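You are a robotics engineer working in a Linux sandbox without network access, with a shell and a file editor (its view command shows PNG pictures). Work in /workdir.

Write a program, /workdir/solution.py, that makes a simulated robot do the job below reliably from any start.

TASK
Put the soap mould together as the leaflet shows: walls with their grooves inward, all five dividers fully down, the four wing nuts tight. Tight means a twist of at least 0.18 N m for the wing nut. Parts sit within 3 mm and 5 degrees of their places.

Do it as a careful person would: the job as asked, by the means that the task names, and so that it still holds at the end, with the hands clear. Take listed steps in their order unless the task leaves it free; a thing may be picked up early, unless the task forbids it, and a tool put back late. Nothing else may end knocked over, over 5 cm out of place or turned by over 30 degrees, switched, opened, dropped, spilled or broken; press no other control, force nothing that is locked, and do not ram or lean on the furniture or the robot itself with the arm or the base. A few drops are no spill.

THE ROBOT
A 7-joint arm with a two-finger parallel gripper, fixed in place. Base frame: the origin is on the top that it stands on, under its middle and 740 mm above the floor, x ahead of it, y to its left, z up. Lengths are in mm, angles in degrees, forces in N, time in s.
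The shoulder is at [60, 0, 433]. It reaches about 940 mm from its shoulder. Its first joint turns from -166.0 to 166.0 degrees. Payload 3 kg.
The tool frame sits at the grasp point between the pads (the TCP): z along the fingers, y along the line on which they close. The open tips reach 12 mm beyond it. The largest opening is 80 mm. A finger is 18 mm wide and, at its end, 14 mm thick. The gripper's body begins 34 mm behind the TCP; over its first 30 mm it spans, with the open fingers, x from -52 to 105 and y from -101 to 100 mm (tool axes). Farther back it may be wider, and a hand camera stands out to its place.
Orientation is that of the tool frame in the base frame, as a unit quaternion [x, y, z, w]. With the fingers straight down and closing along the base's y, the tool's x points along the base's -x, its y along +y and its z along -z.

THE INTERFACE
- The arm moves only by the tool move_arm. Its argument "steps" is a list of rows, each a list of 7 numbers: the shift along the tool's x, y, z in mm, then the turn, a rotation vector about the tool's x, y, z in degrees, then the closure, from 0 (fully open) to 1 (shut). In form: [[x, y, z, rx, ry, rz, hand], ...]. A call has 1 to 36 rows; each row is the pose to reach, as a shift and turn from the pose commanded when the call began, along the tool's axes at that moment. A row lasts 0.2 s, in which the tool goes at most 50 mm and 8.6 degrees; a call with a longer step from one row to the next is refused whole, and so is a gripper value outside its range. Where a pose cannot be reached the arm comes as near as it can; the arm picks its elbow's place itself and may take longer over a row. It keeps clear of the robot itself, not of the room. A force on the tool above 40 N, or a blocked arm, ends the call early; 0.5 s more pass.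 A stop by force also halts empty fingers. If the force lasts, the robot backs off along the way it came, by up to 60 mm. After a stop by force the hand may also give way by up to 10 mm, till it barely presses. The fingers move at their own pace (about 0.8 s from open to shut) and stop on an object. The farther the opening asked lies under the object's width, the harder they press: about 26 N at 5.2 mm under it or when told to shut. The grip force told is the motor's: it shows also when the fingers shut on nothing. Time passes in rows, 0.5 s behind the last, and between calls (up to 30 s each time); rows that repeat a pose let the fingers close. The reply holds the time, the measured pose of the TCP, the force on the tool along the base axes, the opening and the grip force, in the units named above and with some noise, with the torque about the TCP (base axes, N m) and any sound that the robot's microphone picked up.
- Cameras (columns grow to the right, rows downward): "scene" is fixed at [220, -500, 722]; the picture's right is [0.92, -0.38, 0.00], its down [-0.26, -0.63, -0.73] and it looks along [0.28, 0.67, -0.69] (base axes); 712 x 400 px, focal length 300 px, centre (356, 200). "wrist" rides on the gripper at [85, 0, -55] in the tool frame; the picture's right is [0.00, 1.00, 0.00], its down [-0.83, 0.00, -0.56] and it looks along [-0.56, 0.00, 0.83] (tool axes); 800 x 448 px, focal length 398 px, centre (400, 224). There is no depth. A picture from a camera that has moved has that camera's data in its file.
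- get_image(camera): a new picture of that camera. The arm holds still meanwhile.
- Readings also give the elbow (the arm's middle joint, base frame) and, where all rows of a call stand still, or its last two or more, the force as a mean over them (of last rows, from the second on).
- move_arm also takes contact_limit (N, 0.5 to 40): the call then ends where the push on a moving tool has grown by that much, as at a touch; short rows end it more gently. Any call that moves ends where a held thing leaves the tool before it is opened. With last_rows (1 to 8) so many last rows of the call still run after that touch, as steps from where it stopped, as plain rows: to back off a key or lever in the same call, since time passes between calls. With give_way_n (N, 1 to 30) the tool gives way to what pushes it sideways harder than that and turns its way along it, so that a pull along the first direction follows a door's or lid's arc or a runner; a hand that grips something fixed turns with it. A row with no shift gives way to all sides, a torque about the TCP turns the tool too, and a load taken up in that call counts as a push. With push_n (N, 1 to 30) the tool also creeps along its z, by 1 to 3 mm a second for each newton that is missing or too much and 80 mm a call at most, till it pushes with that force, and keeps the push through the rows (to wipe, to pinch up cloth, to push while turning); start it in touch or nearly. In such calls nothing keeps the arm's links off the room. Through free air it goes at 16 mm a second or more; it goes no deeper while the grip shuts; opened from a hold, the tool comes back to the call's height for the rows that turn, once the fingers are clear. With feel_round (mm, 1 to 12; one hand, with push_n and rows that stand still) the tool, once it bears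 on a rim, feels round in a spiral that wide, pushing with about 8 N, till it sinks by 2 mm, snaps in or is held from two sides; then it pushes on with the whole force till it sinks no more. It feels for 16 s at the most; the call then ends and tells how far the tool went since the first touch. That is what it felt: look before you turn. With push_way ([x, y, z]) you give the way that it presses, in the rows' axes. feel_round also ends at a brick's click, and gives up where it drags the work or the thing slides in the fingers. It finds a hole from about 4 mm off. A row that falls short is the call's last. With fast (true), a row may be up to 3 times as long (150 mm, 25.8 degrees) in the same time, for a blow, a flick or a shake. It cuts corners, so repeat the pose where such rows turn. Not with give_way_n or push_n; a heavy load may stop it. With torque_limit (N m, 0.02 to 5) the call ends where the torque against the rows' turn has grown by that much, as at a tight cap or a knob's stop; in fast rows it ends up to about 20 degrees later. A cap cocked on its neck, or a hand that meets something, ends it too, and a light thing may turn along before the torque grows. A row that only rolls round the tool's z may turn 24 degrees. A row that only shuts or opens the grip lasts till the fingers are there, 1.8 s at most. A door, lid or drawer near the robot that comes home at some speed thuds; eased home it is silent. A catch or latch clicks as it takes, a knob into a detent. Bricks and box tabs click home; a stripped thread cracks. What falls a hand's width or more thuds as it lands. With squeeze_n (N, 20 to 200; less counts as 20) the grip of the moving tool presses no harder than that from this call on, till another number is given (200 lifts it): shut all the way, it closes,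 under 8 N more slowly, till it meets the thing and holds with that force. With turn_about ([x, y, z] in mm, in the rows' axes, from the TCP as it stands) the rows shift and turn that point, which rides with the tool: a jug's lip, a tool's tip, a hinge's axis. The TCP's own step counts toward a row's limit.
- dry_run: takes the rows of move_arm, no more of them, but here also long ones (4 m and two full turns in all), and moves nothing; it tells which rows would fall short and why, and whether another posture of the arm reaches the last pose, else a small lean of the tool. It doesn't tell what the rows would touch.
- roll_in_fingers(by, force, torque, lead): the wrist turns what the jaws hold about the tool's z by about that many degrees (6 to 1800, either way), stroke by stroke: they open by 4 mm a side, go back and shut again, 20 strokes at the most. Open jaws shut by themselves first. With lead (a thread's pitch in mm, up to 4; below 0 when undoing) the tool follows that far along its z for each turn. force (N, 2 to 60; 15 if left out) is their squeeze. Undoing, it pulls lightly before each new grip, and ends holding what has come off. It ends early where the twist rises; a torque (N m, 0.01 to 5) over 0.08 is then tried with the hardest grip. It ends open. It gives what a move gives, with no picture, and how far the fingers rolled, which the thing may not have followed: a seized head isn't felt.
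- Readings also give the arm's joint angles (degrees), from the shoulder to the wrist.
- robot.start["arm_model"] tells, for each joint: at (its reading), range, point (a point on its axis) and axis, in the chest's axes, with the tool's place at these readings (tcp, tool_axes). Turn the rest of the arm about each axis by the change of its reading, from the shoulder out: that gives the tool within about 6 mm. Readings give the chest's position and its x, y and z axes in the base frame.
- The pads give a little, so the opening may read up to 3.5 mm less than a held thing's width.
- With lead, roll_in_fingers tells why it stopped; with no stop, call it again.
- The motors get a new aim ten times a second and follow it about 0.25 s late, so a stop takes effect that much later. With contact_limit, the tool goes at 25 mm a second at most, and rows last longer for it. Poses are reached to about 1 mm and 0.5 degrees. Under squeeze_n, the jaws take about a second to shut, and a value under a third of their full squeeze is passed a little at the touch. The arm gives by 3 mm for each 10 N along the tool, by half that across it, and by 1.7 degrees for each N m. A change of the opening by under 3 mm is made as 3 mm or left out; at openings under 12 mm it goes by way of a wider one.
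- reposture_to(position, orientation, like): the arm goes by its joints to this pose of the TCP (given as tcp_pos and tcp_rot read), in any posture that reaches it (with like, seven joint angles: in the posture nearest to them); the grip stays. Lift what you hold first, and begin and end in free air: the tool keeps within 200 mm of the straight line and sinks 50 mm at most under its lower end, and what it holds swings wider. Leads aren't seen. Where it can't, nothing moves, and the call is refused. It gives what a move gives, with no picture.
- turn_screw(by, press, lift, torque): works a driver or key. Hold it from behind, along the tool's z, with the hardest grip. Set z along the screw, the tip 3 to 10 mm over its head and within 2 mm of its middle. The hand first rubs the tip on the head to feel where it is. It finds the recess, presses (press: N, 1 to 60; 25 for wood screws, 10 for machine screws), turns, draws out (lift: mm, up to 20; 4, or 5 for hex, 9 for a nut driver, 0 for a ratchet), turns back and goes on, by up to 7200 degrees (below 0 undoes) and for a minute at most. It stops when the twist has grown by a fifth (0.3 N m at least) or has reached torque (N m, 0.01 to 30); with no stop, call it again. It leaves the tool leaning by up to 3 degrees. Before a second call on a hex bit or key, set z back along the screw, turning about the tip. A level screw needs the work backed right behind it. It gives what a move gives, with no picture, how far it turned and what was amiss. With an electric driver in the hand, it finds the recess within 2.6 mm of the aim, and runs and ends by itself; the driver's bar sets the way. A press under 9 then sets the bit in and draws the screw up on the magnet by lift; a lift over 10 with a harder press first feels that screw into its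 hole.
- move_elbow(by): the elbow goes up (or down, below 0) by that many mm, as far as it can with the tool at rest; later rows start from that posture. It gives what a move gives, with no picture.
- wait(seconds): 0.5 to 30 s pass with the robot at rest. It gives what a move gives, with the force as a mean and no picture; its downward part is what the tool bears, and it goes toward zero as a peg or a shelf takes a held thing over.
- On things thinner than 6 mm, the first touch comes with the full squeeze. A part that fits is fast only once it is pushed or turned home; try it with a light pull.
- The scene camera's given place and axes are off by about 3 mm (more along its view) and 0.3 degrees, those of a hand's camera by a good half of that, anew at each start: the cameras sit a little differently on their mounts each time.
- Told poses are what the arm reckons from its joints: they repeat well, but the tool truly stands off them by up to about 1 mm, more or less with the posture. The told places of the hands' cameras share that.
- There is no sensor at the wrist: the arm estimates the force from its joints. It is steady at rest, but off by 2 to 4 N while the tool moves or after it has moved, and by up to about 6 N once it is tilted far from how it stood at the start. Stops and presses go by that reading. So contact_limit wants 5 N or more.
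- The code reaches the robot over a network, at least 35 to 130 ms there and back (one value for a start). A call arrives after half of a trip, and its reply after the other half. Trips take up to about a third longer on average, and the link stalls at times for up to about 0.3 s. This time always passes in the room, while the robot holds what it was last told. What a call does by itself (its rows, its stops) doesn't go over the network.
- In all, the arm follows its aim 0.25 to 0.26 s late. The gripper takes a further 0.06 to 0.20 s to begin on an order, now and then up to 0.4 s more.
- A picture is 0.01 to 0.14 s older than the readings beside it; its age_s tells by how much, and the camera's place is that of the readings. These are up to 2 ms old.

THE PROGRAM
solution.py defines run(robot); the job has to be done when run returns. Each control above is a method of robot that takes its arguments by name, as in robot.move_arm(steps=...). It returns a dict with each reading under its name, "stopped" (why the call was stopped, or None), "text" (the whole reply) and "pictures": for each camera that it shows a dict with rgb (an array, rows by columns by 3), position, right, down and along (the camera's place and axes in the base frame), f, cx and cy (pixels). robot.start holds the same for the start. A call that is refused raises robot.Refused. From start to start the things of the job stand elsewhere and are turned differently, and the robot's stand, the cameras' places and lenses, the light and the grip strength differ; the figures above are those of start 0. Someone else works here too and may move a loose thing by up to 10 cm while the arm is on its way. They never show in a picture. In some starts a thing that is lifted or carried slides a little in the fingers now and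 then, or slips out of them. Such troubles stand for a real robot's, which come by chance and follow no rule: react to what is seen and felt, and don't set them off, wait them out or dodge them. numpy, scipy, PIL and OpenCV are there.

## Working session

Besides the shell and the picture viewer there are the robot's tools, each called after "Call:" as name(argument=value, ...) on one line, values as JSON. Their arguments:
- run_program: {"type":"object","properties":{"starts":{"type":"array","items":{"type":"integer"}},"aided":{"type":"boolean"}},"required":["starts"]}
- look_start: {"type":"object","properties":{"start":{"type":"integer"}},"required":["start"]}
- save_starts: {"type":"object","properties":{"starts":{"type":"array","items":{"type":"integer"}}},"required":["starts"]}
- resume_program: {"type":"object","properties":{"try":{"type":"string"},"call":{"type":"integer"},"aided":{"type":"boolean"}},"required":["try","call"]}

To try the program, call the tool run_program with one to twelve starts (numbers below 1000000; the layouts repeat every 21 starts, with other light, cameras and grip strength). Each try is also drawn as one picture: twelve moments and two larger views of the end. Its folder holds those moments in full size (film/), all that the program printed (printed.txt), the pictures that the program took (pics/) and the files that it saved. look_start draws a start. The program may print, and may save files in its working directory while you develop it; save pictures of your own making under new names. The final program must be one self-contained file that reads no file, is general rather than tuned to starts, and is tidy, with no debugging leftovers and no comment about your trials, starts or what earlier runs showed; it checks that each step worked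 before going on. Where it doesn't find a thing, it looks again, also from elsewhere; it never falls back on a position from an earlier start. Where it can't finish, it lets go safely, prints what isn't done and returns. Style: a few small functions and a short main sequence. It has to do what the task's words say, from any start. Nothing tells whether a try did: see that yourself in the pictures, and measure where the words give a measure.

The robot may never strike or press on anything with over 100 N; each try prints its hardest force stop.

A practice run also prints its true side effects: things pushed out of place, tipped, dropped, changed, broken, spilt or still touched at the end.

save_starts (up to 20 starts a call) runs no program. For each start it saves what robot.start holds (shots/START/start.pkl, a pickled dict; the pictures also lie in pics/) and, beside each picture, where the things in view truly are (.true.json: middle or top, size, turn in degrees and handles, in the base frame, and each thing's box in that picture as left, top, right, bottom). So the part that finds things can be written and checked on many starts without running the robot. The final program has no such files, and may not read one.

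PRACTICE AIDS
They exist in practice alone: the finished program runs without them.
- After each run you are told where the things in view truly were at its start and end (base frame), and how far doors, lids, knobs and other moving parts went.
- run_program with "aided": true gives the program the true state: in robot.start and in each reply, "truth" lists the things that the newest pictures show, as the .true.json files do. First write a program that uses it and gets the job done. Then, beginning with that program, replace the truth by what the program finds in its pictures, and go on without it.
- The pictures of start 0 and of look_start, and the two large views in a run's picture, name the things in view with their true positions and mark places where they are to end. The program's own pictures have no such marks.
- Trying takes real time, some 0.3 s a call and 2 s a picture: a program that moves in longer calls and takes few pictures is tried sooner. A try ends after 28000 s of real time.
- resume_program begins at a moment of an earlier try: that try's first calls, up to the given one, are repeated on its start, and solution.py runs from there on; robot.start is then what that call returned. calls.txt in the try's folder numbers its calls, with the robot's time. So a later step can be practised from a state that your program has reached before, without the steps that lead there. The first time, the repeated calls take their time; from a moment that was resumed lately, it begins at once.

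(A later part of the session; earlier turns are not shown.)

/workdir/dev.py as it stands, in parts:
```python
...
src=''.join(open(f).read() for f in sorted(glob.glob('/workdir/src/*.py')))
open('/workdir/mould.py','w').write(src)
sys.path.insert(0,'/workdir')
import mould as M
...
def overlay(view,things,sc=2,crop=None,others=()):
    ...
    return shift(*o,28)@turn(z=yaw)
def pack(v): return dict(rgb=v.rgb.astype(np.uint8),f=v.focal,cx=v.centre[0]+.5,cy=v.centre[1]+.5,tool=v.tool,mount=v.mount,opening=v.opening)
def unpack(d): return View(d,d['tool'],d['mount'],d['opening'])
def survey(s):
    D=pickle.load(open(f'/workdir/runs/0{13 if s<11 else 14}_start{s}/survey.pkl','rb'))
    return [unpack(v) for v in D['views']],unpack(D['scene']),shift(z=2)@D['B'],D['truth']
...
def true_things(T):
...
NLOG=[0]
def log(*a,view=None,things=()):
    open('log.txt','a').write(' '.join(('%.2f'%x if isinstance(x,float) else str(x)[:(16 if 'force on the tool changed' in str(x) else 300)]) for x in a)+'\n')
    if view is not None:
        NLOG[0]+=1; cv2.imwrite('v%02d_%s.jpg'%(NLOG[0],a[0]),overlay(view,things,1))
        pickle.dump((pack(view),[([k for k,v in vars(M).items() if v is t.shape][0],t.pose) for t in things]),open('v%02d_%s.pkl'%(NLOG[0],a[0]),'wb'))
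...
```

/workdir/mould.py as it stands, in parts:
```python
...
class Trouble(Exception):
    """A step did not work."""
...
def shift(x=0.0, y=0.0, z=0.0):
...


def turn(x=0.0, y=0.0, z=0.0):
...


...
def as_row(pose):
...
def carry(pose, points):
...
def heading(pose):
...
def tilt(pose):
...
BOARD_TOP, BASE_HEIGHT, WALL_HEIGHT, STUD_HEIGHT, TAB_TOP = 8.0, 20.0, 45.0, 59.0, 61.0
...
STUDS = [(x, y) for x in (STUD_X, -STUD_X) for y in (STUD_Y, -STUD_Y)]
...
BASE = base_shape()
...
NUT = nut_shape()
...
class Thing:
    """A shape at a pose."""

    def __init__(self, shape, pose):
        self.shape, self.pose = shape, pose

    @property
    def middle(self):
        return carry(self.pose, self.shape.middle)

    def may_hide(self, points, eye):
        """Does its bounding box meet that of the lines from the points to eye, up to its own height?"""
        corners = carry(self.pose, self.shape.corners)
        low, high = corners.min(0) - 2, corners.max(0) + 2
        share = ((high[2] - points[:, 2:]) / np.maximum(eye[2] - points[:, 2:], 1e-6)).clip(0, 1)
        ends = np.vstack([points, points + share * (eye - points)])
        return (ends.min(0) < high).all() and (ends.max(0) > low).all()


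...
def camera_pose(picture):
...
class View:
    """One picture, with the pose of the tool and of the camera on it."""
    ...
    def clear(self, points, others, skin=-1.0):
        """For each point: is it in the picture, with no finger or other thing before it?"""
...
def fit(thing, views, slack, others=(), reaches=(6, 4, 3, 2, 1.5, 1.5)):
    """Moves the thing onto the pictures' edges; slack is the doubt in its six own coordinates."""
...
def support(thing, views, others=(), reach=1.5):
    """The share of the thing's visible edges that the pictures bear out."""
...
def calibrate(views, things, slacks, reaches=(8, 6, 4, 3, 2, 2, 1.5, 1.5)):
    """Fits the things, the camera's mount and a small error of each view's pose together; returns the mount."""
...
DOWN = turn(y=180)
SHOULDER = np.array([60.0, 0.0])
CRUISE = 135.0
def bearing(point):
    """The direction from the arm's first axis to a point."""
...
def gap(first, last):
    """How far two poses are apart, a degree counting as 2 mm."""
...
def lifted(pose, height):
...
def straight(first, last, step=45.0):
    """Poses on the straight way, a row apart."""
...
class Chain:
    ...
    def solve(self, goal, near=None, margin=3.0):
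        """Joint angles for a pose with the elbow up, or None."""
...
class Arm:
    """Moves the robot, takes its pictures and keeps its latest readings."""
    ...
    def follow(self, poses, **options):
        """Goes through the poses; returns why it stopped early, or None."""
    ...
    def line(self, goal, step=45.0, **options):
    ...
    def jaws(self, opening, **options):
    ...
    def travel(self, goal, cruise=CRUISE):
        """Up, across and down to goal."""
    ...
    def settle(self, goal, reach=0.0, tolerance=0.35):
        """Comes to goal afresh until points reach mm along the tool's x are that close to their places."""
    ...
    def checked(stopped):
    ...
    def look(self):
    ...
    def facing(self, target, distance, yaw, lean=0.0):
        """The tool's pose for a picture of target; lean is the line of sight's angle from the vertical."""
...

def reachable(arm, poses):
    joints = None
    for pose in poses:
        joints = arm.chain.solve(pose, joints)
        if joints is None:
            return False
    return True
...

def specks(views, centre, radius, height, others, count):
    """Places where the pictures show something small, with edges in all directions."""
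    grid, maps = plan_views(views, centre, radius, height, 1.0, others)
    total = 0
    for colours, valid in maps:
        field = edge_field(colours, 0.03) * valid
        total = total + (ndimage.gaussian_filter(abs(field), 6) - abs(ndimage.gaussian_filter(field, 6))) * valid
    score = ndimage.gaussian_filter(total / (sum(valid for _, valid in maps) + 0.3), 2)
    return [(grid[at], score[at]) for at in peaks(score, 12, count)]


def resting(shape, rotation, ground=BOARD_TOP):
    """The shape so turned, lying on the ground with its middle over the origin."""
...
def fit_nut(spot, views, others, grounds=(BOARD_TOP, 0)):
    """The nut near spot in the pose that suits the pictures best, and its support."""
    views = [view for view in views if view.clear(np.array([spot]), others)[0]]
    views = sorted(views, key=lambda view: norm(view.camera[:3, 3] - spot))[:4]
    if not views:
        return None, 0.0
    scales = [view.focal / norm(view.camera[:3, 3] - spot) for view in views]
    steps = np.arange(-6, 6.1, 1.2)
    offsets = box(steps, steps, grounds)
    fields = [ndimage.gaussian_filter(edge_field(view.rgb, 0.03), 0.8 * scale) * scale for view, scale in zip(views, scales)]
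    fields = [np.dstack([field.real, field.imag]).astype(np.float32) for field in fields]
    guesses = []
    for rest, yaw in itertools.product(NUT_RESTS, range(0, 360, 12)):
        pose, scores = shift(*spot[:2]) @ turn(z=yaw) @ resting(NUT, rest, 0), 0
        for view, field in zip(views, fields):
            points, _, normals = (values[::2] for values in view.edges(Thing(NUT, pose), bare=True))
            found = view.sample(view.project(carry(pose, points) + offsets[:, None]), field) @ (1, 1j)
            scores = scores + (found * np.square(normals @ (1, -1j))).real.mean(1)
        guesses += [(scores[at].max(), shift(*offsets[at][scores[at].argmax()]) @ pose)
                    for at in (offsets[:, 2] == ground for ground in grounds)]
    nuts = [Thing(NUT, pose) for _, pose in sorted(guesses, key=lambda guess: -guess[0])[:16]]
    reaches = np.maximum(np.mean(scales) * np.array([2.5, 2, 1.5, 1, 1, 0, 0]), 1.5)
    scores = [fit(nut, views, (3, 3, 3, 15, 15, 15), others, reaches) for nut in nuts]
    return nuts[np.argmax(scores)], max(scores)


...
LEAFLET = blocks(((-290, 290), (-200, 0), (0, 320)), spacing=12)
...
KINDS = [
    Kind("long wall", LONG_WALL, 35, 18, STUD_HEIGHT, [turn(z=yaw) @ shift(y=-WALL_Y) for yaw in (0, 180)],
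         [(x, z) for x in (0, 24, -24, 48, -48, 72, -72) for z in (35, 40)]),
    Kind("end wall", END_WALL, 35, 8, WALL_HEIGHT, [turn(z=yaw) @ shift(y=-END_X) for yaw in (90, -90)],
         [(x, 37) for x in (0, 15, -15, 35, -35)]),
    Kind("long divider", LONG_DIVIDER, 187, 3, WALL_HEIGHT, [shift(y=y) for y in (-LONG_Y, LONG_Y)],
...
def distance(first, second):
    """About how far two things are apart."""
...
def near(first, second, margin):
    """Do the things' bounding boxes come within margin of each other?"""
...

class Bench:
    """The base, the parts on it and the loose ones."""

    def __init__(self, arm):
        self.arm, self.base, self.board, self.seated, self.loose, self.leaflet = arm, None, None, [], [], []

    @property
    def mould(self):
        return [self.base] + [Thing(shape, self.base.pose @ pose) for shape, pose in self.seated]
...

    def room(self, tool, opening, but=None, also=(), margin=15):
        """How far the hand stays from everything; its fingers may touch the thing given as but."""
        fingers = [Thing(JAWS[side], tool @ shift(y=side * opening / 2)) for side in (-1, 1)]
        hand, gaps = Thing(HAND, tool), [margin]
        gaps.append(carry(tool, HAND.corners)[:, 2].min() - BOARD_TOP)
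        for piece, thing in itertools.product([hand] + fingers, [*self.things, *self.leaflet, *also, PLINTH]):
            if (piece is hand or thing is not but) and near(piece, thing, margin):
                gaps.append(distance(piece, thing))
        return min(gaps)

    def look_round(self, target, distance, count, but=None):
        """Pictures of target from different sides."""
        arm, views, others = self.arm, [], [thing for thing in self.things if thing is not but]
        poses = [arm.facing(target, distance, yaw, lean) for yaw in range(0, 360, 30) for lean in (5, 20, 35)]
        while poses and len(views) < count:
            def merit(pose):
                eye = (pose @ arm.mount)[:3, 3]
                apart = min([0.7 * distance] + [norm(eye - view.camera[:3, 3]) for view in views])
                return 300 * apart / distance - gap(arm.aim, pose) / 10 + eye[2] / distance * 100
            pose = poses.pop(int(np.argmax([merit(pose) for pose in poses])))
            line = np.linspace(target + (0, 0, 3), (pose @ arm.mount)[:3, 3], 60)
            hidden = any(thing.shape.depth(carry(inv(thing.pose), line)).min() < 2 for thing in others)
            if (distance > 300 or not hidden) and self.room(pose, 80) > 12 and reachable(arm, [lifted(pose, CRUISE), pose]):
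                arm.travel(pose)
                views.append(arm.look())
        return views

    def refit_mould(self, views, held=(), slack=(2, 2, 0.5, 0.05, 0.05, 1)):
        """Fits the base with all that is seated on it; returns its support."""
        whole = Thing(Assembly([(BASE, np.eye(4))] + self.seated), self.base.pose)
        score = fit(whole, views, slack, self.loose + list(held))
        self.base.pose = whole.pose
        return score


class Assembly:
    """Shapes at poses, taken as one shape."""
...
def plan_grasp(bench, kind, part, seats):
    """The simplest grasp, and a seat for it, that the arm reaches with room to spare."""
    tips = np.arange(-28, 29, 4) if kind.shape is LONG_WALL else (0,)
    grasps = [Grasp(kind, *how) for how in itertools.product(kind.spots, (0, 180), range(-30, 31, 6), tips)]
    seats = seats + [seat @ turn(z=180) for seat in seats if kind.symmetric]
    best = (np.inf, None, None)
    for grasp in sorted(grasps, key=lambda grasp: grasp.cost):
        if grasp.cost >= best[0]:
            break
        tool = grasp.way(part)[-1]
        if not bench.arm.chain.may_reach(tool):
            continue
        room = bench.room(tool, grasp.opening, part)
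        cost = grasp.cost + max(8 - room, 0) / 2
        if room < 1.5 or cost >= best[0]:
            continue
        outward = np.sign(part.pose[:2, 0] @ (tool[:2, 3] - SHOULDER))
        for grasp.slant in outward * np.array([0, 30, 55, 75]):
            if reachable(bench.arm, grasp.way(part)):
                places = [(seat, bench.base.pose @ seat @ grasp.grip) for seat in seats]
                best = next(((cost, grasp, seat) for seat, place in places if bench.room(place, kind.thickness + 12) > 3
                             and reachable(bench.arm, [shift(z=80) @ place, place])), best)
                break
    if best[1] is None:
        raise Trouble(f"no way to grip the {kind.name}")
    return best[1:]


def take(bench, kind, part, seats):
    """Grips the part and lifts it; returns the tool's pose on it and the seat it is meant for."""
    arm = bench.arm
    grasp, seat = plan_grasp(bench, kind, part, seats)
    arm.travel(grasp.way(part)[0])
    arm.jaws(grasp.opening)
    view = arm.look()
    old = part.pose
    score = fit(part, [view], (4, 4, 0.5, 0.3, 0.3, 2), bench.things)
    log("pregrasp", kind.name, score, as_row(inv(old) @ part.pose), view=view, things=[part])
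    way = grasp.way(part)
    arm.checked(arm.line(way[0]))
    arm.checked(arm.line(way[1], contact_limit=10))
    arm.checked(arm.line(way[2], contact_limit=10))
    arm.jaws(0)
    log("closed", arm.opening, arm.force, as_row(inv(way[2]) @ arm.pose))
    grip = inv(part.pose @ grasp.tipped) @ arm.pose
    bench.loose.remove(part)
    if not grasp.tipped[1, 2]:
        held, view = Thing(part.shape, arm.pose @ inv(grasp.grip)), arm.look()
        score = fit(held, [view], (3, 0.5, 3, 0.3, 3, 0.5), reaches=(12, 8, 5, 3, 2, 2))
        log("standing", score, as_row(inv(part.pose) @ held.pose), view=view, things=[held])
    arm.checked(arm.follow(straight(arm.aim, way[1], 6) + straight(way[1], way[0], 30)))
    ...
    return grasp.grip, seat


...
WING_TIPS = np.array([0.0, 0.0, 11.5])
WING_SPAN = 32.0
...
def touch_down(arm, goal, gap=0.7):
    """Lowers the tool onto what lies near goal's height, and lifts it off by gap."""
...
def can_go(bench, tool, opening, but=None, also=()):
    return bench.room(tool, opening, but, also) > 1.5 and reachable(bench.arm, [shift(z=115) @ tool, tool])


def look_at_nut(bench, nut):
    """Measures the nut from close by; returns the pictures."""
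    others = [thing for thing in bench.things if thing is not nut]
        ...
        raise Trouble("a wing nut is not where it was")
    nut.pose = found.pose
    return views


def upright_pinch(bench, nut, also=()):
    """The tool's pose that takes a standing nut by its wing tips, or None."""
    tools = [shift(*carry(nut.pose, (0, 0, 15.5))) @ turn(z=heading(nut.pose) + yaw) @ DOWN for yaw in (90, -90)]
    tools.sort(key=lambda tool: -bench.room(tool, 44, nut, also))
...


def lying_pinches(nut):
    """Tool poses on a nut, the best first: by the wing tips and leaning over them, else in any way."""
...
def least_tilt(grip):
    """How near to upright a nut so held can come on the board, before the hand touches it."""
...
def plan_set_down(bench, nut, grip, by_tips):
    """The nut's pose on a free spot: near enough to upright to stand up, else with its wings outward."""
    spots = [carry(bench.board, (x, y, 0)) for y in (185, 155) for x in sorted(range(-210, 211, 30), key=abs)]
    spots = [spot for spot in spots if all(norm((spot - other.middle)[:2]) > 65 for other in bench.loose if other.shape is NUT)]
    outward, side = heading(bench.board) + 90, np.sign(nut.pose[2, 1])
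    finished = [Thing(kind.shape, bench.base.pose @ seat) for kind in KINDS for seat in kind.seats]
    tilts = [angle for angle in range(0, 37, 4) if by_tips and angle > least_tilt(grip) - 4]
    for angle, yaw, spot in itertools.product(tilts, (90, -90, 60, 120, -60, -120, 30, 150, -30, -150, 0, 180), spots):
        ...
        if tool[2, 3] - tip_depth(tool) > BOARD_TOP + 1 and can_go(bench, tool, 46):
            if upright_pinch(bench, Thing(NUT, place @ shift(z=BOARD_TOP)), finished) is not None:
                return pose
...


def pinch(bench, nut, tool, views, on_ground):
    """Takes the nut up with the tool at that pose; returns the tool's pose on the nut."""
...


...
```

```bash
cd /workdir; cat > t27.py <<'E'
from dev import *
for s in map(int,sys.argv[1:]):
    V,S,B,T=survey(s); base=Thing(BASE,B.copy()); O=true_things([t for t in T if t.get('tilt',0)<30]); calibrate(V,[base],[(5,5,.3,.05,.05,2)])
    known=[base]+O; t0=time.time()
    sp=specks(V,carry(B,(0,100,0)),400,13,known,14); t1=time.time()
    N=[np.array(t['centre'],float) for t in T if t['name']=='wing nut']; out=[]
    for p,sc in sp:
        d=min(norm((p-n)[:2]) for n in N); q=carry(inv(B),p)
        nut,sup=fit_nut(p,V,known) if len(sys.argv)<8 else (None,0)
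        out.append(('*%.2f/%.2f d%d'%(sc,sup,d) if d<15 else '%.2f/%.2f(%d,%d)'%(sc,sup,q[0],q[1])))
    print(s,len(N),'%.1fs'%(t1-t0),' '.join(out))
E
(python t27.py $(seq 0 10) > o1.txt &  python t27.py $(seq 11 20) > o2.txt; wait); cat o1.txt o2.txt | sed 's#/0.00##g'
```

```text
0 4 2.2s *0.55 d1 *0.45 d3 0.43(62,-273) *0.43 d4 *0.42 d5 0.40(-46,-294) 0.39(205,-288) 0.38(101,-284) 0.36(-88,-274) 0.31(-151,-290) 0.31(-167,-280) 0.29(-135,-291) 0.28(-119,-291) 0.28(-185,-245)
1 4 2.1s *0.61 d3 *0.55 d5 *0.54 d1 *0.51 d1 0.36(139,-313) 0.34(-163,-235) 0.34(-70,-265) 0.34(-181,-232) 0.34(-73,-283) 0.34(123,-286) 0.33(13,-257) 0.33(-91,-250) 0.31(-145,-221) 0.31(-127,-213)
2 4 2.0s *0.53 d1 *0.53 d4 *0.52 d3 0.47(36,-261) 0.47(-69,-291) 0.45(159,-267) 0.44(-73,-274) *0.43 d5 0.42(381,66) 0.42(389,114) 0.40(78,-272) 0.37(399,163) 0.36(364,-8) 0.35(-161,-281)
3 4 2.2s *0.60 d0 *0.51 d3 *0.51 d8 0.51(-45,-277) 0.50(-29,-284) *0.50 d3 0.40(53,-267) 0.39(-128,-329) 0.38(-165,-264) 0.38(-125,-257) 0.37(-143,-254) 0.35(99,-292) 0.35(-177,-221) 0.35(-157,-237)
4 4 2.2s *0.53 d1 *0.51 d0 *0.50 d5 *0.50 d5 0.48(-91,-250) 0.44(9,-248) 0.41(124,-294) 0.41(140,-305) 0.39(-214,-216) 0.37(-143,-281) 0.37(58,-276) 0.36(43,-271) 0.36(-198,-206) 0.36(-165,-215)
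5 4 2.1s *0.55 d4 *0.48 d4 0.48(-15,-279) 0.47(-18,-300) 0.46(13,-296) *0.43 d2 0.43(-128,-279) 0.41(88,-279) *0.36 d5 0.36(-105,-267) 0.34(-153,-196) 0.33(-85,-260) 0.33(-61,-247) 0.32(118,-294)
6 4 2.3s *0.58 d1 *0.52 d3 0.51(-3,-250) *0.51 d3 0.50(22,-257) *0.47 d2 0.40(96,-252) 0.39(-72,-239) 0.38(137,-280) 0.34(-73,-216) 0.34(-109,-212) 0.33(200,-292) 0.31(-134,-141) 0.30(-158,-295)
7 4 2.0s *0.54 d4 *0.54 d1 0.50(-123,-262) *0.50 d4 0.50(-21,-236) 0.47(116,-247) 0.46(-152,-282) *0.43 d6 0.42(34,-247) 0.41(11,-257) 0.40(-168,-230) 0.37(-245,-278) 0.36(-202,-259) 0.35(-186,-253)
8 4 2.3s *0.57 d4 *0.56 d6 *0.51 d1 0.50(-47,-240) 0.50(-26,-258) 0.48(-24,-243) 0.44(56,-230) 0.43(176,-268) *0.42 d5 0.41(93,-256) 0.41(-161,-218) 0.38(-137,-208) 0.36(-117,-208) 0.30(-171,-179)
9 4 1.9s *0.55 d2 *0.52 d3 0.49(-132,-257) *0.48 d1 0.47(-28,-230) 0.46(-112,-257) 0.44(92,-241) 0.43(108,-245) *0.43 d4 0.42(-176,-223) 0.40(25,-243) 0.38(-162,-272) 0.37(-210,-250) 0.35(-230,-261)
10 4 1.7s *0.60 d1 *0.55 d2 *0.53 d6 *0.45 d4 0.38(-87,-300) 0.37(-123,-265) 0.35(-142,-275) 0.30(-204,-254) 0.30(22,-293) 0.29(-175,-290) 0.28(18,-269) 0.28(-89,-274) 0.27(-172,-270) 0.27(-283,203)
11 4 2.2s *0.52 d5 *0.52 d5 *0.52 d3 0.51(-22,-227) 0.47(278,-292) *0.44 d6 0.44(74,-194) 0.41(195,-190) 0.41(212,-202) 0.39(113,-202) 0.39(-140,-250) 0.38(-158,-210) 0.37(-100,-240) 0.37(-136,-222)
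12 4 2.0s *0.55 d4 *0.55 d1 *0.52 d0 *0.39 d3 0.39(84,-227) 0.39(100,-244) 0.38(-142,-257) 0.37(-34,-225) 0.36(-168,-274) 0.36(-184,-225) 0.35(-118,-256) 0.32(-266,-279) 0.31(-235,-241) 0.31(-217,-240)
13 4 2.0s *0.56 d1 *0.54 d1 *0.54 d1 0.47(-106,-238) 0.47(-150,-202) 0.46(-5,-232) 0.43(-84,-248) 0.43(124,-279) 0.42(113,-260) *0.41 d4 0.40(47,-254) 0.39(-183,-222) 0.39(-227,-232) 0.39(-135,-253)
14 4 2.1s *0.56 d1 *0.54 d0 *0.53 d4 *0.53 d3 0.40(86,-202) 0.40(-165,-258) 0.36(-29,-210) 0.35(-234,-239) 0.34(-117,-237) 0.34(-187,-214) 0.34(-200,-235) 0.33(-216,-238) 0.33(-137,-237) 0.33(51,-206)
15 4 1.8s *0.58 d3 *0.55 d2 *0.55 d2 0.45(-48,-298) 0.45(-19,-313) *0.42 d4 0.40(57,-276) 0.36(168,-285) 0.36(-137,-298) 0.36(-172,-276) 0.35(109,-292) 0.35(-453,103) 0.33(-93,-271) 0.31(-67,-388)
16 4 2.2s *0.60 d4 *0.58 d1 *0.58 d1 0.49(-40,-283) 0.45(189,-276) 0.44(53,-258) *0.42 d4 0.39(86,-274) 0.37(-147,-275) 0.36(-98,-250) 0.35(-128,-288) 0.33(-131,-263) 0.33(-180,-248) 0.32(-166,-295)
17 4 2.2s *0.53 d5 *0.52 d0 0.48(29,-252) *0.47 d1 0.46(-53,-285) 0.45(-79,-272) *0.45 d3 0.44(151,-258) 0.38(-122,-252) 0.37(-150,-300) 0.37(64,-274) 0.37(-169,-281) 0.36(-151,-277) 0.36(-169,-300)
18 4 2.4s *0.55 d3 *0.52 d2 *0.44 d5 *0.41 d7 0.41(127,-233) 0.39(-138,-277) 0.35(9,-253) 0.33(-217,-294) 0.30(-82,-300) 0.29(41,-271) 0.27(62,-251) 0.27(-283,203) 0.26(63,-222) 0.25(-319,203)
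19 4 2.1s *0.56 d5 *0.54 d5 *0.51 d5 0.48(-121,-261) *0.48 d2 0.47(-14,-236) 0.44(-165,-231) 0.43(107,-238) 0.41(-147,-280) 0.40(-103,-263) 0.38(-217,-259) 0.37(-198,-256) 0.36(15,-254) 0.36(-239,-278)
20 4 2.3s *0.58 d3 *0.58 d1 *0.43 d3 *0.41 d4 0.38(-158,-225) 0.38(-103,-244) 0.36(-78,-265) 0.34(41,-281) 0.34(2,-258) 0.33(-190,-206) 0.33(-138,-206) 0.32(0,-239) 0.32(110,-296) 0.29(-238,-241)
```

```bash
cd /workdir; python - <<'E'
import re
p='src/d_find.py'; s=open(p).read()
s=s.replace('''def specks(''','''def candidates(shape, rests, hue, views, centre, radius, count, others=(), slack=(5, 5, 4, 4, 4, 4), flips=(0,)):
    """Things of this shape that the pictures may show, each with its support, the likeliest first."""
    things = [Thing(shape, pose @ turn(z=flip)) for rest in rests
              for pose in outline_matches(shape, rest, hue, views, centre, radius, count) for flip in flips]
    return ranked(things, views, slack, others, (8, 6, 4, 3, 2, 2, 1.5))


def ranked(guesses, views, slack, others=(), reaches=(6, 4, 3, 2, 1.5, 1.5)):
    """Fits each guess; returns them with their supports, the likeliest first."""
    return sorted([(guess, fit(guess, views, slack, others, reaches)) for guess in guesses], key=lambda pair: -pair[1])


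def specks(''')
s=s.replace('''    scores = [fit(nut, views, (3, 3, 3, 15, 15, 15), others, reaches) for nut in nuts]
    return nuts[np.argmax(scores)], max(scores)''','''    return ranked(nuts, views, (3, 3, 3, 15, 15, 15), others, reaches)[0]
''')
s="\n\n"+s.lstrip('\n')
open(p,'w').write(s)

p='src/c_arm.py'; s=open(p).read()
s=s[:s.index('\n\n\n\n\ndef reachable')]+'''

    def overlook(self):
        picture = self.robot.get_image(camera="scene")["pictures"]["scene"]
        return View(picture, camera_pose(picture), np.eye(4), None)

    def reaches(self, *poses):
        """Can the tool go through these poses in one posture?"""
        joints = None
        for pose in poses:
            joints = self.chain.solve(pose, joints)
            if joints is None:
                return False
        return True
'''
open(p,'w').write(s)

p='src/e_bench.py'; s=open(p).read()
s=s.replace("reachable(arm, [lifted(pose, CRUISE), pose])","arm.reaches(lifted(pose, CRUISE), pose)")
s=s.replace('''        self.arm, self.base, self.board, self.seated, self.loose, self.leaflet = arm, None, None, [], [], []
''','''        self.arm, self.base, self.board, self.held = arm, None, None, None
        self.seated, self.loose, self.leaflet = [], [], []
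''')
s=s.replace('''    def refit_mould(self, views, held=(), slack=(2, 2, 0.5, 0.05, 0.05, 1)):
        """Fits the base with all that is seated on it; returns its support."""
        whole = Thing(Assembly([(BASE, np.eye(4))] + self.seated), self.base.pose)
        score = fit(whole, views, slack, self.loose + list(held))
        self.base.pose = whole.pose
        return score
''','''    def free_seats(self, kind):
        taken = [pose[:2, 3] for shape, pose in self.seated if shape is kind.shape]
        return [seat for seat in kind.seats if all(norm(seat[:2, 3] - place) > 10 for place in taken)]

    def refit_mould(self, views, held=(), poses=None, slack=(2, 2, 0.5, 0.05, 0.05, 1)):
        """Fits the base with all that is seated on it, from each of the poses; returns the best support."""
        shape = Assembly([(BASE, np.eye(4))] + self.seated)
        guesses = [Thing(shape, pose) for pose in poses or [self.base.pose]]
        whole, score = ranked(guesses, views, slack, self.loose + list(held))[0]
        self.base.pose = whole.pose
        return score
''')
open(p,'w').write(s)

open('src/ee_survey.py','w').write('''

# ---------------------------------------------------------------- looking over the bench

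def base_poses(views, centre, radius, ahead, others=()):
    """Poses at which the pictures may show the base, with its x axis about along ahead, and their supports."""
    found = candidates(BASE, [shift(z=BOARD_TOP + BASE_HEIGHT)], None, views, centre, radius, 6, others,
                       slack=(8, 8, 0.3, 0.05, 0.05, 3))
    return [(base.pose @ turn(z=180 * (base.pose[:2, 0] @ ahead(base.middle[:2]) < 0)), score) for base, score in found]


def find_base(bench):
    """Finds the base from high over the table; the board under it and the leaflet behind it follow from that."""
    arm = bench.arm
    arm.checked(arm.line(lifted(arm.pose, 400)))
    side, views = bearing(arm.pose[:3, 3]), [arm.overlook()]
    eye = carry(shift(*SHOULDER) @ turn(z=side), (440, 0, 540))
    for yaw, lean in ((0, 0), (60, 25), (-60, 25), (0, 25)):
        if arm.reaches(arm.facing(eye, 0, side + yaw, lean)):
            arm.travel(arm.facing(eye, 0, side + yaw, lean), 380)
            views.append(arm.look())
        pose, score = base_poses(views, np.array([400.0, 0.0]), 600, lambda place: place - SHOULDER)[0]
        log("base", score, as_row(pose))
        if score > 0.45:
            bench.base, bench.board = Thing(BASE, pose), pose @ shift(z=-BASE_HEIGHT)
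            bench.leaflet = [Thing(LEAFLET, bench.board @ shift(0, -148, -BOARD_TOP) @ turn(x=29.5))]
            return
    raise Trouble("the base of the mould is not to be seen")


def follow_base(bench, views, held=()):
    """Finds the base anew near where it was."""
    ahead = bench.base.pose[:2, 0]
    poses = [pose for pose, _ in base_poses(views, bench.base.middle, 130, lambda _: ahead, bench.loose + list(held))]
    score = bench.refit_mould(views, held, poses + [bench.base.pose])
    log("follow", score, as_row(bench.base.pose))
    if score < 0.35:
        raise Trouble("the base of the mould is not where it was")


def overview(bench):
    """Pictures of the whole board from high up, and of its middle from closer by."""
    arm, views = bench.arm, []
    high = [(x, y, 480, 0, lean) for x, y, lean in ((-220, 0, 0), (-60, 110, 0), (130, 0, 10), (300, 90, 25))]
    close = [(150, 120, 270, 0, 20), (60, 100, 270, 180, 15), (20, 120, 270, 90, 0),
             (-120, 120, 270, 90, 25), (-60, 90, 270, -60, 10)]
    for x, y, away, yaw, lean in high + close:
        pose = arm.facing(carry(bench.board, (x, y, BASE_HEIGHT)), away, heading(bench.board) + yaw, lean)
        if arm.reaches(pose):
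            arm.travel(pose, 380 if away > 300 else 190)
            views.append(arm.look())
    return views


def find_parts(bench, kind, views):
    """Adds the loose parts of this kind to the bench, standing or lying."""
    wanted, found, chosen = len(bench.free_seats(kind)), [], []
    standing, lying = [shift(z=BOARD_TOP)], [resting(kind.shape, turn(x=angle)) for angle in (90, -90)]
    for rests in (standing, lying):
        if sum(score > 0.52 for _, score in chosen) == wanted:
            break
        found += candidates(kind.shape, rests, kind.hue, views, bench.board[:3, 3], 500, 3 * wanted + 2,
                            bench.things, flips=(0,) if kind.symmetric else (0, 180))
        chosen = []
        for part, score in sorted(found, key=lambda pair: -pair[1]):
            others = bench.things + [other for other, _ in chosen]
            if len(chosen) < wanted and score > 0.4 and not any(overlap(part, other) for other in others):
                chosen.append((part, score))
    log("found", kind.name, [(round(score, 2), round(tilt(part.pose)), *carry(inv(bench.board), part.middle).round().tolist()) for part, score in chosen])
    bench.loose += [part for part, _ in chosen]


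def find_nuts(bench, views):
    wanted = len(STUDS) - sum(shape is NUT for shape, _ in bench.seated)
    for spot, _ in specks(views, carry(bench.board, (0, 80, 0)), 460, BOARD_TOP + 5, bench.things + bench.leaflet, 10):
        if len(bench.nuts) < wanted:
            nut, score = fit_nut(spot, views, bench.things)
            log("speck", score, carry(inv(bench.board), spot), nut and tilt(nut.pose))
            if score > 0.33 and not any(overlap(nut, other) for other in bench.things):
                bench.loose.append(nut)


def survey(bench):
    """Finds out afresh where everything is, and how the camera sits on the hand."""
    bench.loose = []
    bench.arm.jaws(80)
    views = overview(bench)
    follow_base(bench, views)
    calibrate(views, [bench.base], [(5, 5, 0.3, 0.05, 0.05, 2)])
    for kind in KINDS:
        find_parts(bench, kind, views)
    parts = [part for part in bench.things[1:] if part.shape is not NUT]
    bench.arm.mount = calibrate(views, [bench.base] + parts, [(3, 3, 0.3, 0.05, 0.05, 1)] + [(2, 2, 1, 1, 0.5, 1)] * len(parts))
    log("mount", as_row(inv(bench.arm.told_mount) @ bench.arm.mount), as_row(bench.base.pose))
    find_nuts(bench, views)
''')
p='src/e_bench.py'; s=open(p).read()
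s=s.replace('''class Bench:''','''def overlap(first, second):
    return near(first, second, 0) and distance(first, second) < -1


class Bench:''')
s=s.replace('''    def room(self''','''    @property
    def nuts(self):
        return [thing for thing in self.loose if thing.shape is NUT]

    def room(self''')
open(p,'w').write(s)

p='src/f_parts.py'; s=open(p).read()
s=s.replace("reachable(bench.arm, grasp.way(part))","bench.arm.reaches(*grasp.way(part))").replace("reachable(bench.arm, [shift(z=80) @ place, place])","bench.arm.reaches(shift(z=80) @ place, place)")
s=s[:s.index('def take(')]+'''def take(bench, kind, part):
    """Grips the part and lifts it; returns the seat that it is meant for."""
    arm = bench.arm
    grasp, seat = plan_grasp(bench, kind, part, bench.free_seats(kind))
    arm.jaws(grasp.opening)
    arm.travel(grasp.way(part)[0])
    view, old = arm.look(), part.pose
    score = fit(part, [view], (3, 3, 0.5, 0.3, 0.3, 1.5), bench.things)
    log("pregrasp", kind.name, score, as_row(inv(old) @ part.pose), view=view, things=[part])
    if score < 0.42:
        raise Trouble(f"the {kind.name} is not where it was")
    way = grasp.way(part)
    arm.checked(arm.line(way[0]))
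    arm.checked(arm.line(way[1], contact_limit=10))
    arm.checked(arm.line(way[2], contact_limit=10))
    arm.jaws(0)
    log("closed", arm.opening, arm.reply["grip_force"], arm.force, as_row(inv(way[2]) @ arm.pose))
    if not max(kind.thickness - 3.5, 1) < arm.opening < kind.thickness + 2:
        raise Trouble(f"the fingers missed the {kind.name}")
    bench.loose.remove(part)
    bench.held = Held(kind.shape, grasp.grip)
    arm.checked(arm.follow(straight(arm.aim, way[1], 6) + straight(way[1], way[0], 30)))
    return seat


def see_held(bench):
    """Measures how the part sits in the fingers; returns the picture and the part in it."""
    arm, held = bench.arm, bench.held
    if arm.opening < 1:
        raise Trouble("a part has slipped out of the fingers")
    view = arm.look()
    for slides in ([(0, 0, 0)], itertools.product((0, -8, 8), (0, 7), range(-24, 25, 6))):
        guesses = [Thing(held.shape, view.tool @ shift(x, 0, z) @ turn(y=pitch) @ inv(held.grip)) for x, z, pitch in slides]
        part, score = ranked(guesses, [view], (3, 0.5, 3, 0.3, 3, 0.5), reaches=(12, 8, 5, 3, 2, 2))[0]
        if score > 0.62:
            break
    log("held", score, as_row(inv(view.tool) @ part.pose @ held.grip), view=view, things=[part])
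    if score < 0.45:
        raise Trouble("a part is not to be seen in the fingers")
    held.grip = inv(part.pose) @ view.tool
    return view, part


def hover(bench, seat, height, see):
    """Brings the held thing over its seat and measures both; looks from higher up if the base has moved."""
    arm = bench.arm
    for _ in range(4):
        goal = bench.base.pose @ shift(z=height) @ seat @ bench.held.grip
        if gap(arm.aim, goal) > 50:
            arm.travel(bench.base.pose @ shift(z=82) @ seat @ bench.held.grip)
        arm.checked(arm.line(goal, contact_limit=10))
        old = bench.base.pose
        view, thing = see(bench)
        score = bench.refit_mould([view], [thing])
        log("mould", score, as_row(inv(old) @ bench.base.pose), view=view, things=bench.mould + [thing])
        if score < 0.36:
            bench.base.pose, views = old, []
            for yaw in (0, 180, 90):
                pose = arm.facing(bench.base.middle + (0, 0, 0), 340, heading(bench.board) + yaw, 34)
                if arm.reaches(pose):
                    arm.travel(pose, 220)
                    views.append(arm.look())
            follow_base(bench, views)
        elif gap(arm.aim, bench.base.pose @ shift(z=height) @ seat @ bench.held.grip) < 8:
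            return
    raise Trouble("a part could not be brought over its place")


def insert(bench, kind, seat):
    """Lowers the held part into its seat and lets go of it."""
    arm = bench.arm
    for attempt in range(5):
        hover(bench, seat, kind.entry + 8, see_held)
        goal = bench.base.pose @ seat @ bench.held.grip
        tries = arm.settle(shift(z=kind.entry + 4) @ goal, kind.shape.corners[:, 0].max())
        stopped = arm.line(shift(z=-3) @ goal, contact_limit=10 + 3 * attempt)
        log("down", tries, stopped, as_row(inv(goal) @ arm.pose), arm.force)
        if arm.pose[2, 3] - goal[2, 3] < 4:
            arm.jaws(kind.thickness + 12)
            bench.held = None
            arm.checked(arm.line(shift(z=80) @ goal))
            return
    raise Trouble(f"the {kind.name} does not go in")


def check_seated(bench, kind, seat):
    view = bench.arm.look()
    bench.refit_mould([view])
    guesses = [Thing(kind.shape, bench.base.pose @ seat @ shift(z=height)) for height in (0, 5, 10)]
    part, score = ranked(guesses, [view], (0.7, 0.7, 4, 0.5, 3, 0.3), bench.mould)[0]
    ends = carry(inv(bench.base.pose) @ part.pose, [(x, 0, 0) for x in kind.shape.corners[:, 0]])
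    log("seated", score, as_row(inv(bench.base.pose @ seat) @ part.pose), ends[:, 2].max(), view=view, things=bench.mould + [part])
    bench.seated.append((kind.shape, seat))


def place(bench, kind):
    """Puts one part of this kind in its place."""
    parts = [part for part in bench.loose if part.shape is kind.shape and tilt(part.pose) < 20]
    if not parts:
        raise Trouble(f"a {kind.name} is missing")
    seat = take(bench, kind, min(parts, key=lambda part: norm(part.middle - bench.base.middle)))
    see_held(bench)
    insert(bench, kind, seat)
    check_seated(bench, kind, seat)
'''
open(p,'w').write(s)
p='src/e_bench.py'; s=open(p).read()
s=s.replace('''class Bench:''','''class Held:
    """The shape in the fingers, and the tool's pose on it."""

    def __init__(self, shape, grip):
        self.shape, self.grip = shape, grip


class Bench:''')
open(p,'w').write(s)

p='src/g_nuts.py'; s=open(p).read()
s=s.replace("reachable(bench.arm, [shift(z=115) @ tool, tool])","bench.arm.reaches(shift(z=115) @ tool, tool)")
s=s.replace('''    """Measures the nut from close by; returns the pictures."""''','''    """Measures the nut from close by."""''').replace('''    nut.pose = found.pose
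    return views
''','''    nut.pose = found.pose
''')
s=s.replace("for other in bench.loose if other.shape is NUT)]","for other in bench.nuts)]")
s=s.replace('''    finished = [Thing(kind.shape, bench.base.pose @ seat) for kind in KINDS for seat in kind.seats]
''','').replace("shift(z=BOARD_TOP)), finished)","shift(z=BOARD_TOP)))")
s=s.replace('''def upright_pinch(bench, nut, also=()):
    """The tool's pose that takes a standing nut by its wing tips, or None."""
''','''def upright_pinch(bench, nut):
    """The tool's pose that takes a standing nut by its wing tips beside the finished mould, or None."""
    also = [Thing(kind.shape, bench.base.pose @ seat) for kind in KINDS for seat in bench.free_seats(kind)]
''')
s=s[:s.index('def pinch(')]+'''def pinch(bench, nut, tool, on_ground):
    """Takes the nut up with the tool at that pose."""
    arm, before = bench.arm, nut.pose
    arm.jaws(44)
    arm.travel(shift(z=115) @ tool)
    arm.checked(arm.line(shift(z=45) @ tool))
    view = arm.look()
    score = fit(nut, [view], (1.5, 1.5, 1.5, 1, 1, 1), bench.things)
    log("again", score, as_row(inv(before) @ nut.pose), view=view, things=[nut])
    if score < 0.33:
        raise Trouble("a wing nut is not where it was")
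    tool = shift(*(nut.middle - carry(before, NUT.middle))[:2]) @ tool
    if on_ground:
        touch_down(arm, tool)
    else:
        arm.checked(arm.line(tool, contact_limit=8))
    arm.jaws(0)
    log("pinched", arm.opening, arm.reply["grip_force"])
    if arm.opening < 2:
        raise Trouble("the fingers missed a wing nut")
    bench.loose.remove(nut)
    bench.held = Held(NUT, inv(nut.pose) @ arm.pose)
    arm.checked(arm.follow(straight(arm.aim, shift(z=15) @ tool, 5) + straight(shift(z=15) @ tool, shift(z=115) @ tool)))


def see_nut(bench):
    """Measures how a nut sits that is held by its wing tips; returns the picture and the nut in it."""
    arm, held = bench.arm, bench.held
    view = arm.look()
    guesses = [Thing(NUT, view.tool @ inv(held.grip) @ shift(*WING_TIPS) @ turn(x=angle) @ shift(*-WING_TIPS))
               for angle in (0, 15, -15, 35, -35)]
    nut, score = ranked(guesses, [view], (2, 3, 3, 15, 5, 5), reaches=(10, 8, 6, 4, 3, 2, 2))[0]
    log("held nut", score, as_row(held.grip @ inv(view.tool) @ nut.pose), view=view, things=[nut])
    if score < 0.4 or arm.opening < WING_SPAN - 4:
        raise Trouble("a wing nut has slipped in the fingers")
    held.grip = inv(nut.pose) @ view.tool
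    return view, nut


def set_down(bench, pose):
    """Lowers the held thing to that pose and lets go; it is loose again."""
    arm, held = bench.arm, bench.held
    tool = pose @ held.grip
    arm.travel(shift(z=115) @ tool)
    arm.checked(arm.line(shift(z=15) @ tool, contact_limit=8))
    arm.line(tool, step=3, contact_limit=5)
    arm.jaws(arm.opening + 16)
    bench.held = None
    bench.loose.append(Thing(held.shape, pose))
    arm.checked(arm.line(shift(z=115) @ tool))
    return bench.loose[-1]


def turn_up(bench, nut):
    """Takes a nut and sets it down on a free spot, standing if the hand can lean far enough."""
    tool, by_tips = next((way for way in lying_pinches(nut) if can_go(bench, way[0], 44, nut)), (None, False))
    if tool is None:
        raise Trouble("no way to grip a wing nut")
    log("pick", by_tips, tilt(tool @ DOWN), least_tilt(inv(nut.pose) @ tool))
    pinch(bench, nut, tool, True)
    by_tips = by_tips and bench.arm.opening > WING_SPAN - 4
    return set_down(bench, plan_set_down(bench, nut, bench.held.grip, by_tips))


def stand_nut(bench, nut):
    """Turns the nut until it stands where it can be taken from above; returns it with that pose of the tool."""
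    for _ in range(6):
        look_at_nut(bench, nut)
        tool = upright_pinch(bench, nut)
        if tool is not None:
            return nut, tool
        nut = turn_up(bench, nut)
    raise Trouble("a wing nut does not stand up")


def stand_nuts(bench):
    """Stands the nuts up while the walls are not yet in the hand's way."""
    if len(bench.nuts) < len(STUDS):
        raise Trouble("a wing nut is missing")
    for nut in sorted(bench.nuts, key=lambda nut: -carry(inv(bench.board), nut.middle)[1]):
        if upright_pinch(bench, nut) is None:
            stand_nut(bench, nut)


# ---------------------------------------------------------------- screwing

STROKE_END = 30.0
GRIP_HEIGHT = 15.5


class Spindle:
    """Poses of the tool on a stud's axis, by the angle that the arm's last joint has turned."""

    def __init__(self, bench, stud):
        self.arm, self.place = bench.arm, carry(bench.base.pose, (*stud, WALL_HEIGHT + GRIP_HEIGHT))
        self.side, self.angle = bearing(self.place), STROKE_END - 180

    def pose(self, angle):
        return shift(*self.place) @ turn(z=self.side - angle) @ DOWN

    def spin(self, angle, step, **options):
        """Turns the tool to that angle at the height where it is."""
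        angles = np.linspace(self.angle, angle, int(abs(angle - self.angle) / step) + 2)[1:]
        rise = shift(z=self.arm.aim[2, 3] - self.place[2])
        stopped = self.arm.follow([rise @ self.pose(between) for between in angles], **options)
        middle = (self.angle + angle) / 2
        self.angle = middle + as_row(inv(self.pose(middle)) @ self.arm.pose)[5]
        return stopped


def start_nut(bench, stud):
    """Sets the held nut over the stud and starts it on the thread."""
    arm, held = bench.arm, bench.held
    spindle = Spindle(bench, stud)
    yaw = heading(spindle.pose(spindle.angle) @ inv(held.grip)) - heading(bench.base.pose)
    seat = shift(*stud) @ turn(z=yaw)
    for attempt in range(5):
        hover(bench, seat, STUD_HEIGHT + 8, see_nut)
        top = bench.base.pose @ shift(z=STUD_HEIGHT) @ seat @ held.grip
        tries = arm.settle(shift(z=3) @ top, tolerance=0.3)
        stopped = arm.line(shift(z=-9) @ top, step=2, contact_limit=6)
        log("stud", tries, stopped, as_row(inv(top) @ arm.pose), arm.force)
        if arm.pose[2, 3] < top[2, 3] - 3.5:
            break
    else:
        raise Trouble("a wing nut does not go on its stud")
    nut = arm.pose @ inv(held.grip)
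    arm.follow([nut @ turn(z=-angle) @ held.grip for angle in range(8, 161, 8)], push_n=4)
    log("started", (inv(top) @ arm.pose)[:3, 3], arm.force, arm.opening)
    bench.held = None
    bench.seated.append((NUT, inv(bench.base.pose) @ arm.pose @ inv(held.grip)))
    arm.jaws(44)
    arm.checked(arm.line(shift(z=30) @ arm.aim))


def nut_on(bench, stud):
    """Looks at the nut on a stud; returns its pose on the base."""
    arm, spindle = bench.arm, Spindle(bench, stud)
    if norm(arm.pose[:2, 3] - spindle.place[:2]) > 10:
        arm.travel(shift(z=40) @ spindle.pose(0))
    view = arm.look()
    bench.seated = [(shape, pose) for shape, pose in bench.seated if shape is not NUT or norm(pose[:2, 3] - stud) > 10]
    bench.refit_mould([view])
    guesses = [Thing(NUT, bench.base.pose @ shift(*stud, WALL_HEIGHT + height) @ turn(z=yaw))
               for height in (0, 3.5, 7) for yaw in range(0, 180, 15)]
    nut, score = ranked(guesses, [view], (0.5, 0.5, 3, 1, 1, 15), bench.mould, (8, 6, 4, 3, 2, 2))[0]
    log("nut on", score, as_row(inv(bench.base.pose @ shift(*stud, WALL_HEIGHT)) @ nut.pose), view=view, things=bench.mould + [nut])
    if score < 0.33:
        raise Trouble("a wing nut is not on its stud")
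    bench.seated.append((NUT, inv(bench.base.pose) @ nut.pose))
    return bench.seated[-1][1]


def feels_tight(spindle):
    """Turns on in small steps, until the twist is clearly high or clearly low."""
    twists = []
    while spindle.angle < STROKE_END + 70:
        spindle.spin(spindle.angle + 4, 5)
        twists.append(spindle.arm.reply["torque"][2])
        if len(twists) > 1 and (np.mean(twists[-2:]) < 0.17 or np.mean(twists[-2:]) > 0.6):
            break
        if len(twists) > 3 and np.mean(twists[-4:]) > 0.42:
            break
    log("twists", np.array(twists), spindle.arm.opening)
    return len(twists) > 1 and np.mean(twists[-2:]) > 0.33


def tighten(bench, stud):
    """Screws the nut down by half turns, with the fingers across its boss and between its wings."""
    arm, nut = bench.arm, nut_on(bench, stud)
    spindle = Spindle(bench, stud)
    phase = (spindle.side - heading(bench.base.pose @ nut) - STROKE_END) % 180 + STROKE_END - 180
    arm.travel(shift(z=30) @ spindle.pose(phase), 0)
    arm.checked(arm.line(spindle.pose(phase), contact_limit=8))
    spindle.angle = phase
    for stroke in range(24):
        arm.jaws(0)
        if not 9 < arm.opening < 16:
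            raise Trouble("the fingers missed a wing nut on its stud")
        tight = False
        while not tight and spindle.angle < STROKE_END - 2:
            tight = spindle.spin(STROKE_END, 10, torque_limit=0.35) and feels_tight(spindle)
        arm.jaws(42)
        if tight:
            log("tight", stroke)
            return arm.checked(arm.line(shift(z=30) @ arm.aim))
        arm.checked(spindle.spin(spindle.angle - 180, 22))
    raise Trouble("a wing nut does not get tight")


def fasten(bench, stud):
    """Puts a wing nut on the stud and tightens it."""
    if not any(shape is NUT and norm(pose[:2, 3] - stud) < 10 for shape, pose in bench.seated):
        if not bench.nuts:
            raise Trouble("a wing nut is missing")
        place = carry(bench.base.pose, (*stud, 0))
        pinch(bench, *stand_nut(bench, min(bench.nuts, key=lambda nut: norm(nut.middle - place))), False)
        start_nut(bench, stud)
    tighten(bench, stud)
    if nut_on(bench, stud)[2, 3] > WALL_HEIGHT + 2:
        raise Trouble("a wing nut is not down on the wall")
'''
open(p,'w').write(s)

open('src/h_main.py','w').write('''

# ---------------------------------------------------------------- the job

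def let_go(bench):
    """Frees the hand and lifts it clear."""
    arm = bench.arm
    if bench.held and arm.opening > 1:
        log("STILL HELD")
        raise SystemError("held")
    bench.held = None
    arm.jaws(max(arm.opening + 12, 80 * (1 - arm.closure)))
    arm.line(lifted(arm.pose, 190))


def persist(bench, step, *arguments):
    """Does a step; after a mishap it looks over the bench and begins the step anew."""
    for attempt in range(4):
        try:
            if attempt:
                let_go(bench)
                survey(bench)
            return step(bench, *arguments)
        except Trouble as trouble:
            log("TROUBLE", step.__name__, trouble, bench.arm.reply["time"], bench.arm.pose[:3, 3], bench.arm.opening)
            last = trouble
    raise last


def run(robot):
    bench = Bench(Arm(robot))
    try:
        find_base(bench)
        survey(bench)
        persist(bench, stand_nuts)
        for kind in KINDS:
            while bench.free_seats(kind):
                persist(bench, place, kind)
        for stud in (STUDS[0], STUDS[3], STUDS[1], STUDS[2]):
            persist(bench, fasten, stud)
        print("The mould is together.")
    except Trouble as trouble:
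        print(f"Not done: {trouble}.")
    let_go(bench)
''')
p='dev.py'; s=open(p).read()
s=s.replace("def survey(s):","def saved(s):").replace("V,S,B,T=survey(","V,S,B,T=saved(")
s=s.replace("open('/workdir/mould.py','w').write(src)\n","if not os.path.exists('/workdir/mould.py') or open('/workdir/mould.py').read()!=src: open('/workdir/mould.py','w').write(src)\n")
s=s.replace("'v%02d_","'v%03d_")
s=s.replace("open('log.txt','a').write(' '.join(","open('log.txt','a').write(('[%d] '%(NLOG[0]+1) if view is not None else '')+' '.join(")
s=s.replace("NLOG[0]+=1; cv2.imwrite('v%03d_%s.jpg'%(NLOG[0],a[0]),overlay(view,things,1))","NLOG[0]+=1")
s=s.replace("def pack(v): return dict(rgb=v.rgb.astype(np.uint8),","def pack(v): return dict(jpg=cv2.imencode('.webp',v.rgb.astype(np.uint8),[cv2.IMWRITE_WEBP_QUALITY,97])[1],")
s=s.replace("def unpack(d): return View(d,","def unpack(d): return View({**d,'rgb':cv2.imdecode(d['jpg'],1)} if 'jpg' in d else d,")
s=s.replace("cv2.imencode('.webp',v.rgb.astype(np.uint8),[cv2.IMWRITE_WEBP_QUALITY,97])","cv2.imencode('.png',v.rgb.astype(np.uint8),[cv2.IMWRITE_PNG_COMPRESSION,1])")
open(p,'w').write(s)
E
sed -i 's/=survey(/=saved(/' t*.py; cat > solution.py <<'E'
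import sys; sys.path.insert(0,'/workdir')
from dev import *
E
python -c "import dev"; python -m pyflakes mould.py 2>&1 | grep -v "'log'" | head; df -h /workdir | tail -1
```

```text
python3.13: No module named pyflakes
/dev/vda        252G  2.5G   79G   3% /
```

Call:
run_program(starts=[11])

```text
start 11: the program ran to its end; ended at 1877 s after 915 calls; force stops 0; side effects: none; picture: runs/034_start11/film.png
truly, at the start (base frame, mm): long wall middle [825.0, 225.0, 31.0], turned -90.0 degrees; end wall middle [245.0, 163.0, 31.0], turned -180.0 degrees; long wall middle [770.0, 225.0, 31.0], turned -90.0 degrees; end wall middle [245.0, 115.0, 31.0], turned -180.0 degrees; long divider middle [718.0, 225.0, 39.0], turned -90.0 degrees; long divider middle [673.0, 225.0, 39.0], turned -90.0 degrees; cross divider middle [245.0, 211.0, 39.0], turned 180.0 degrees; cross divider middle [245.0, 256.0, 39.0], turned -180.0 degrees; cross divider middle [245.0, 301.0, 39.0], turned -180.0 degrees; wing nut middle [422.0, 358.0, 14.0], turned -96.0 degrees; wing nut middle [479.0, 379.0, 14.0], turned 109.0 degrees; wing nut middle [608.0, 354.0, 13.0], turned 1.0 degrees; wing nut middle [298.0, 402.0, 13.0], turned -123.0 degrees; soap mould board middle [500.0, 250.0, 10.0], turned -180.0 degrees; mould base middle [500.0, 195.0, 48.0], turned 180.0 degrees; leaflet middle [542.0, -54.0, 133.0], turned -174.0 degrees
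truly, at the end (base frame, mm): long wall middle [502.0, 269.0, 50.0], turned 180.0 degrees; end wall middle [601.0, 197.0, 51.0], turned 90.0 degrees; long wall middle [501.0, 126.0, 50.0], turned 0.0 degrees; end wall middle [403.0, 199.0, 51.0], turned -90.0 degrees; long divider middle [502.0, 220.0, 59.0], turned 179.0 degrees; long divider middle [502.0, 177.0, 59.0], turned 180.0 degrees; cross divider middle [502.0, 198.0, 59.0], turned -90.0 degrees; cross divider middle [550.0, 198.0, 59.0], turned -90.0 degrees; cross divider middle [454.0, 199.0, 59.0], turned -90.0 degrees; wing nut middle [614.0, 271.0, 81.0], turned 49.0 degrees; wing nut middle [613.0, 123.0, 81.0], turned 44.0 degrees; wing nut middle [389.0, 124.0, 81.0], turned 48.0 degrees; wing nut middle [390.0, 272.0, 81.0], turned 58.0 degrees; soap mould board middle [501.0, 251.0, 10.0], turned -180.0 degrees; mould base middle [501.0, 197.0, 48.0], turned 180.0 degrees; leaflet middle [542.0, -54.0, 133.0], turned -174.0 degrees
The mould is together.
```

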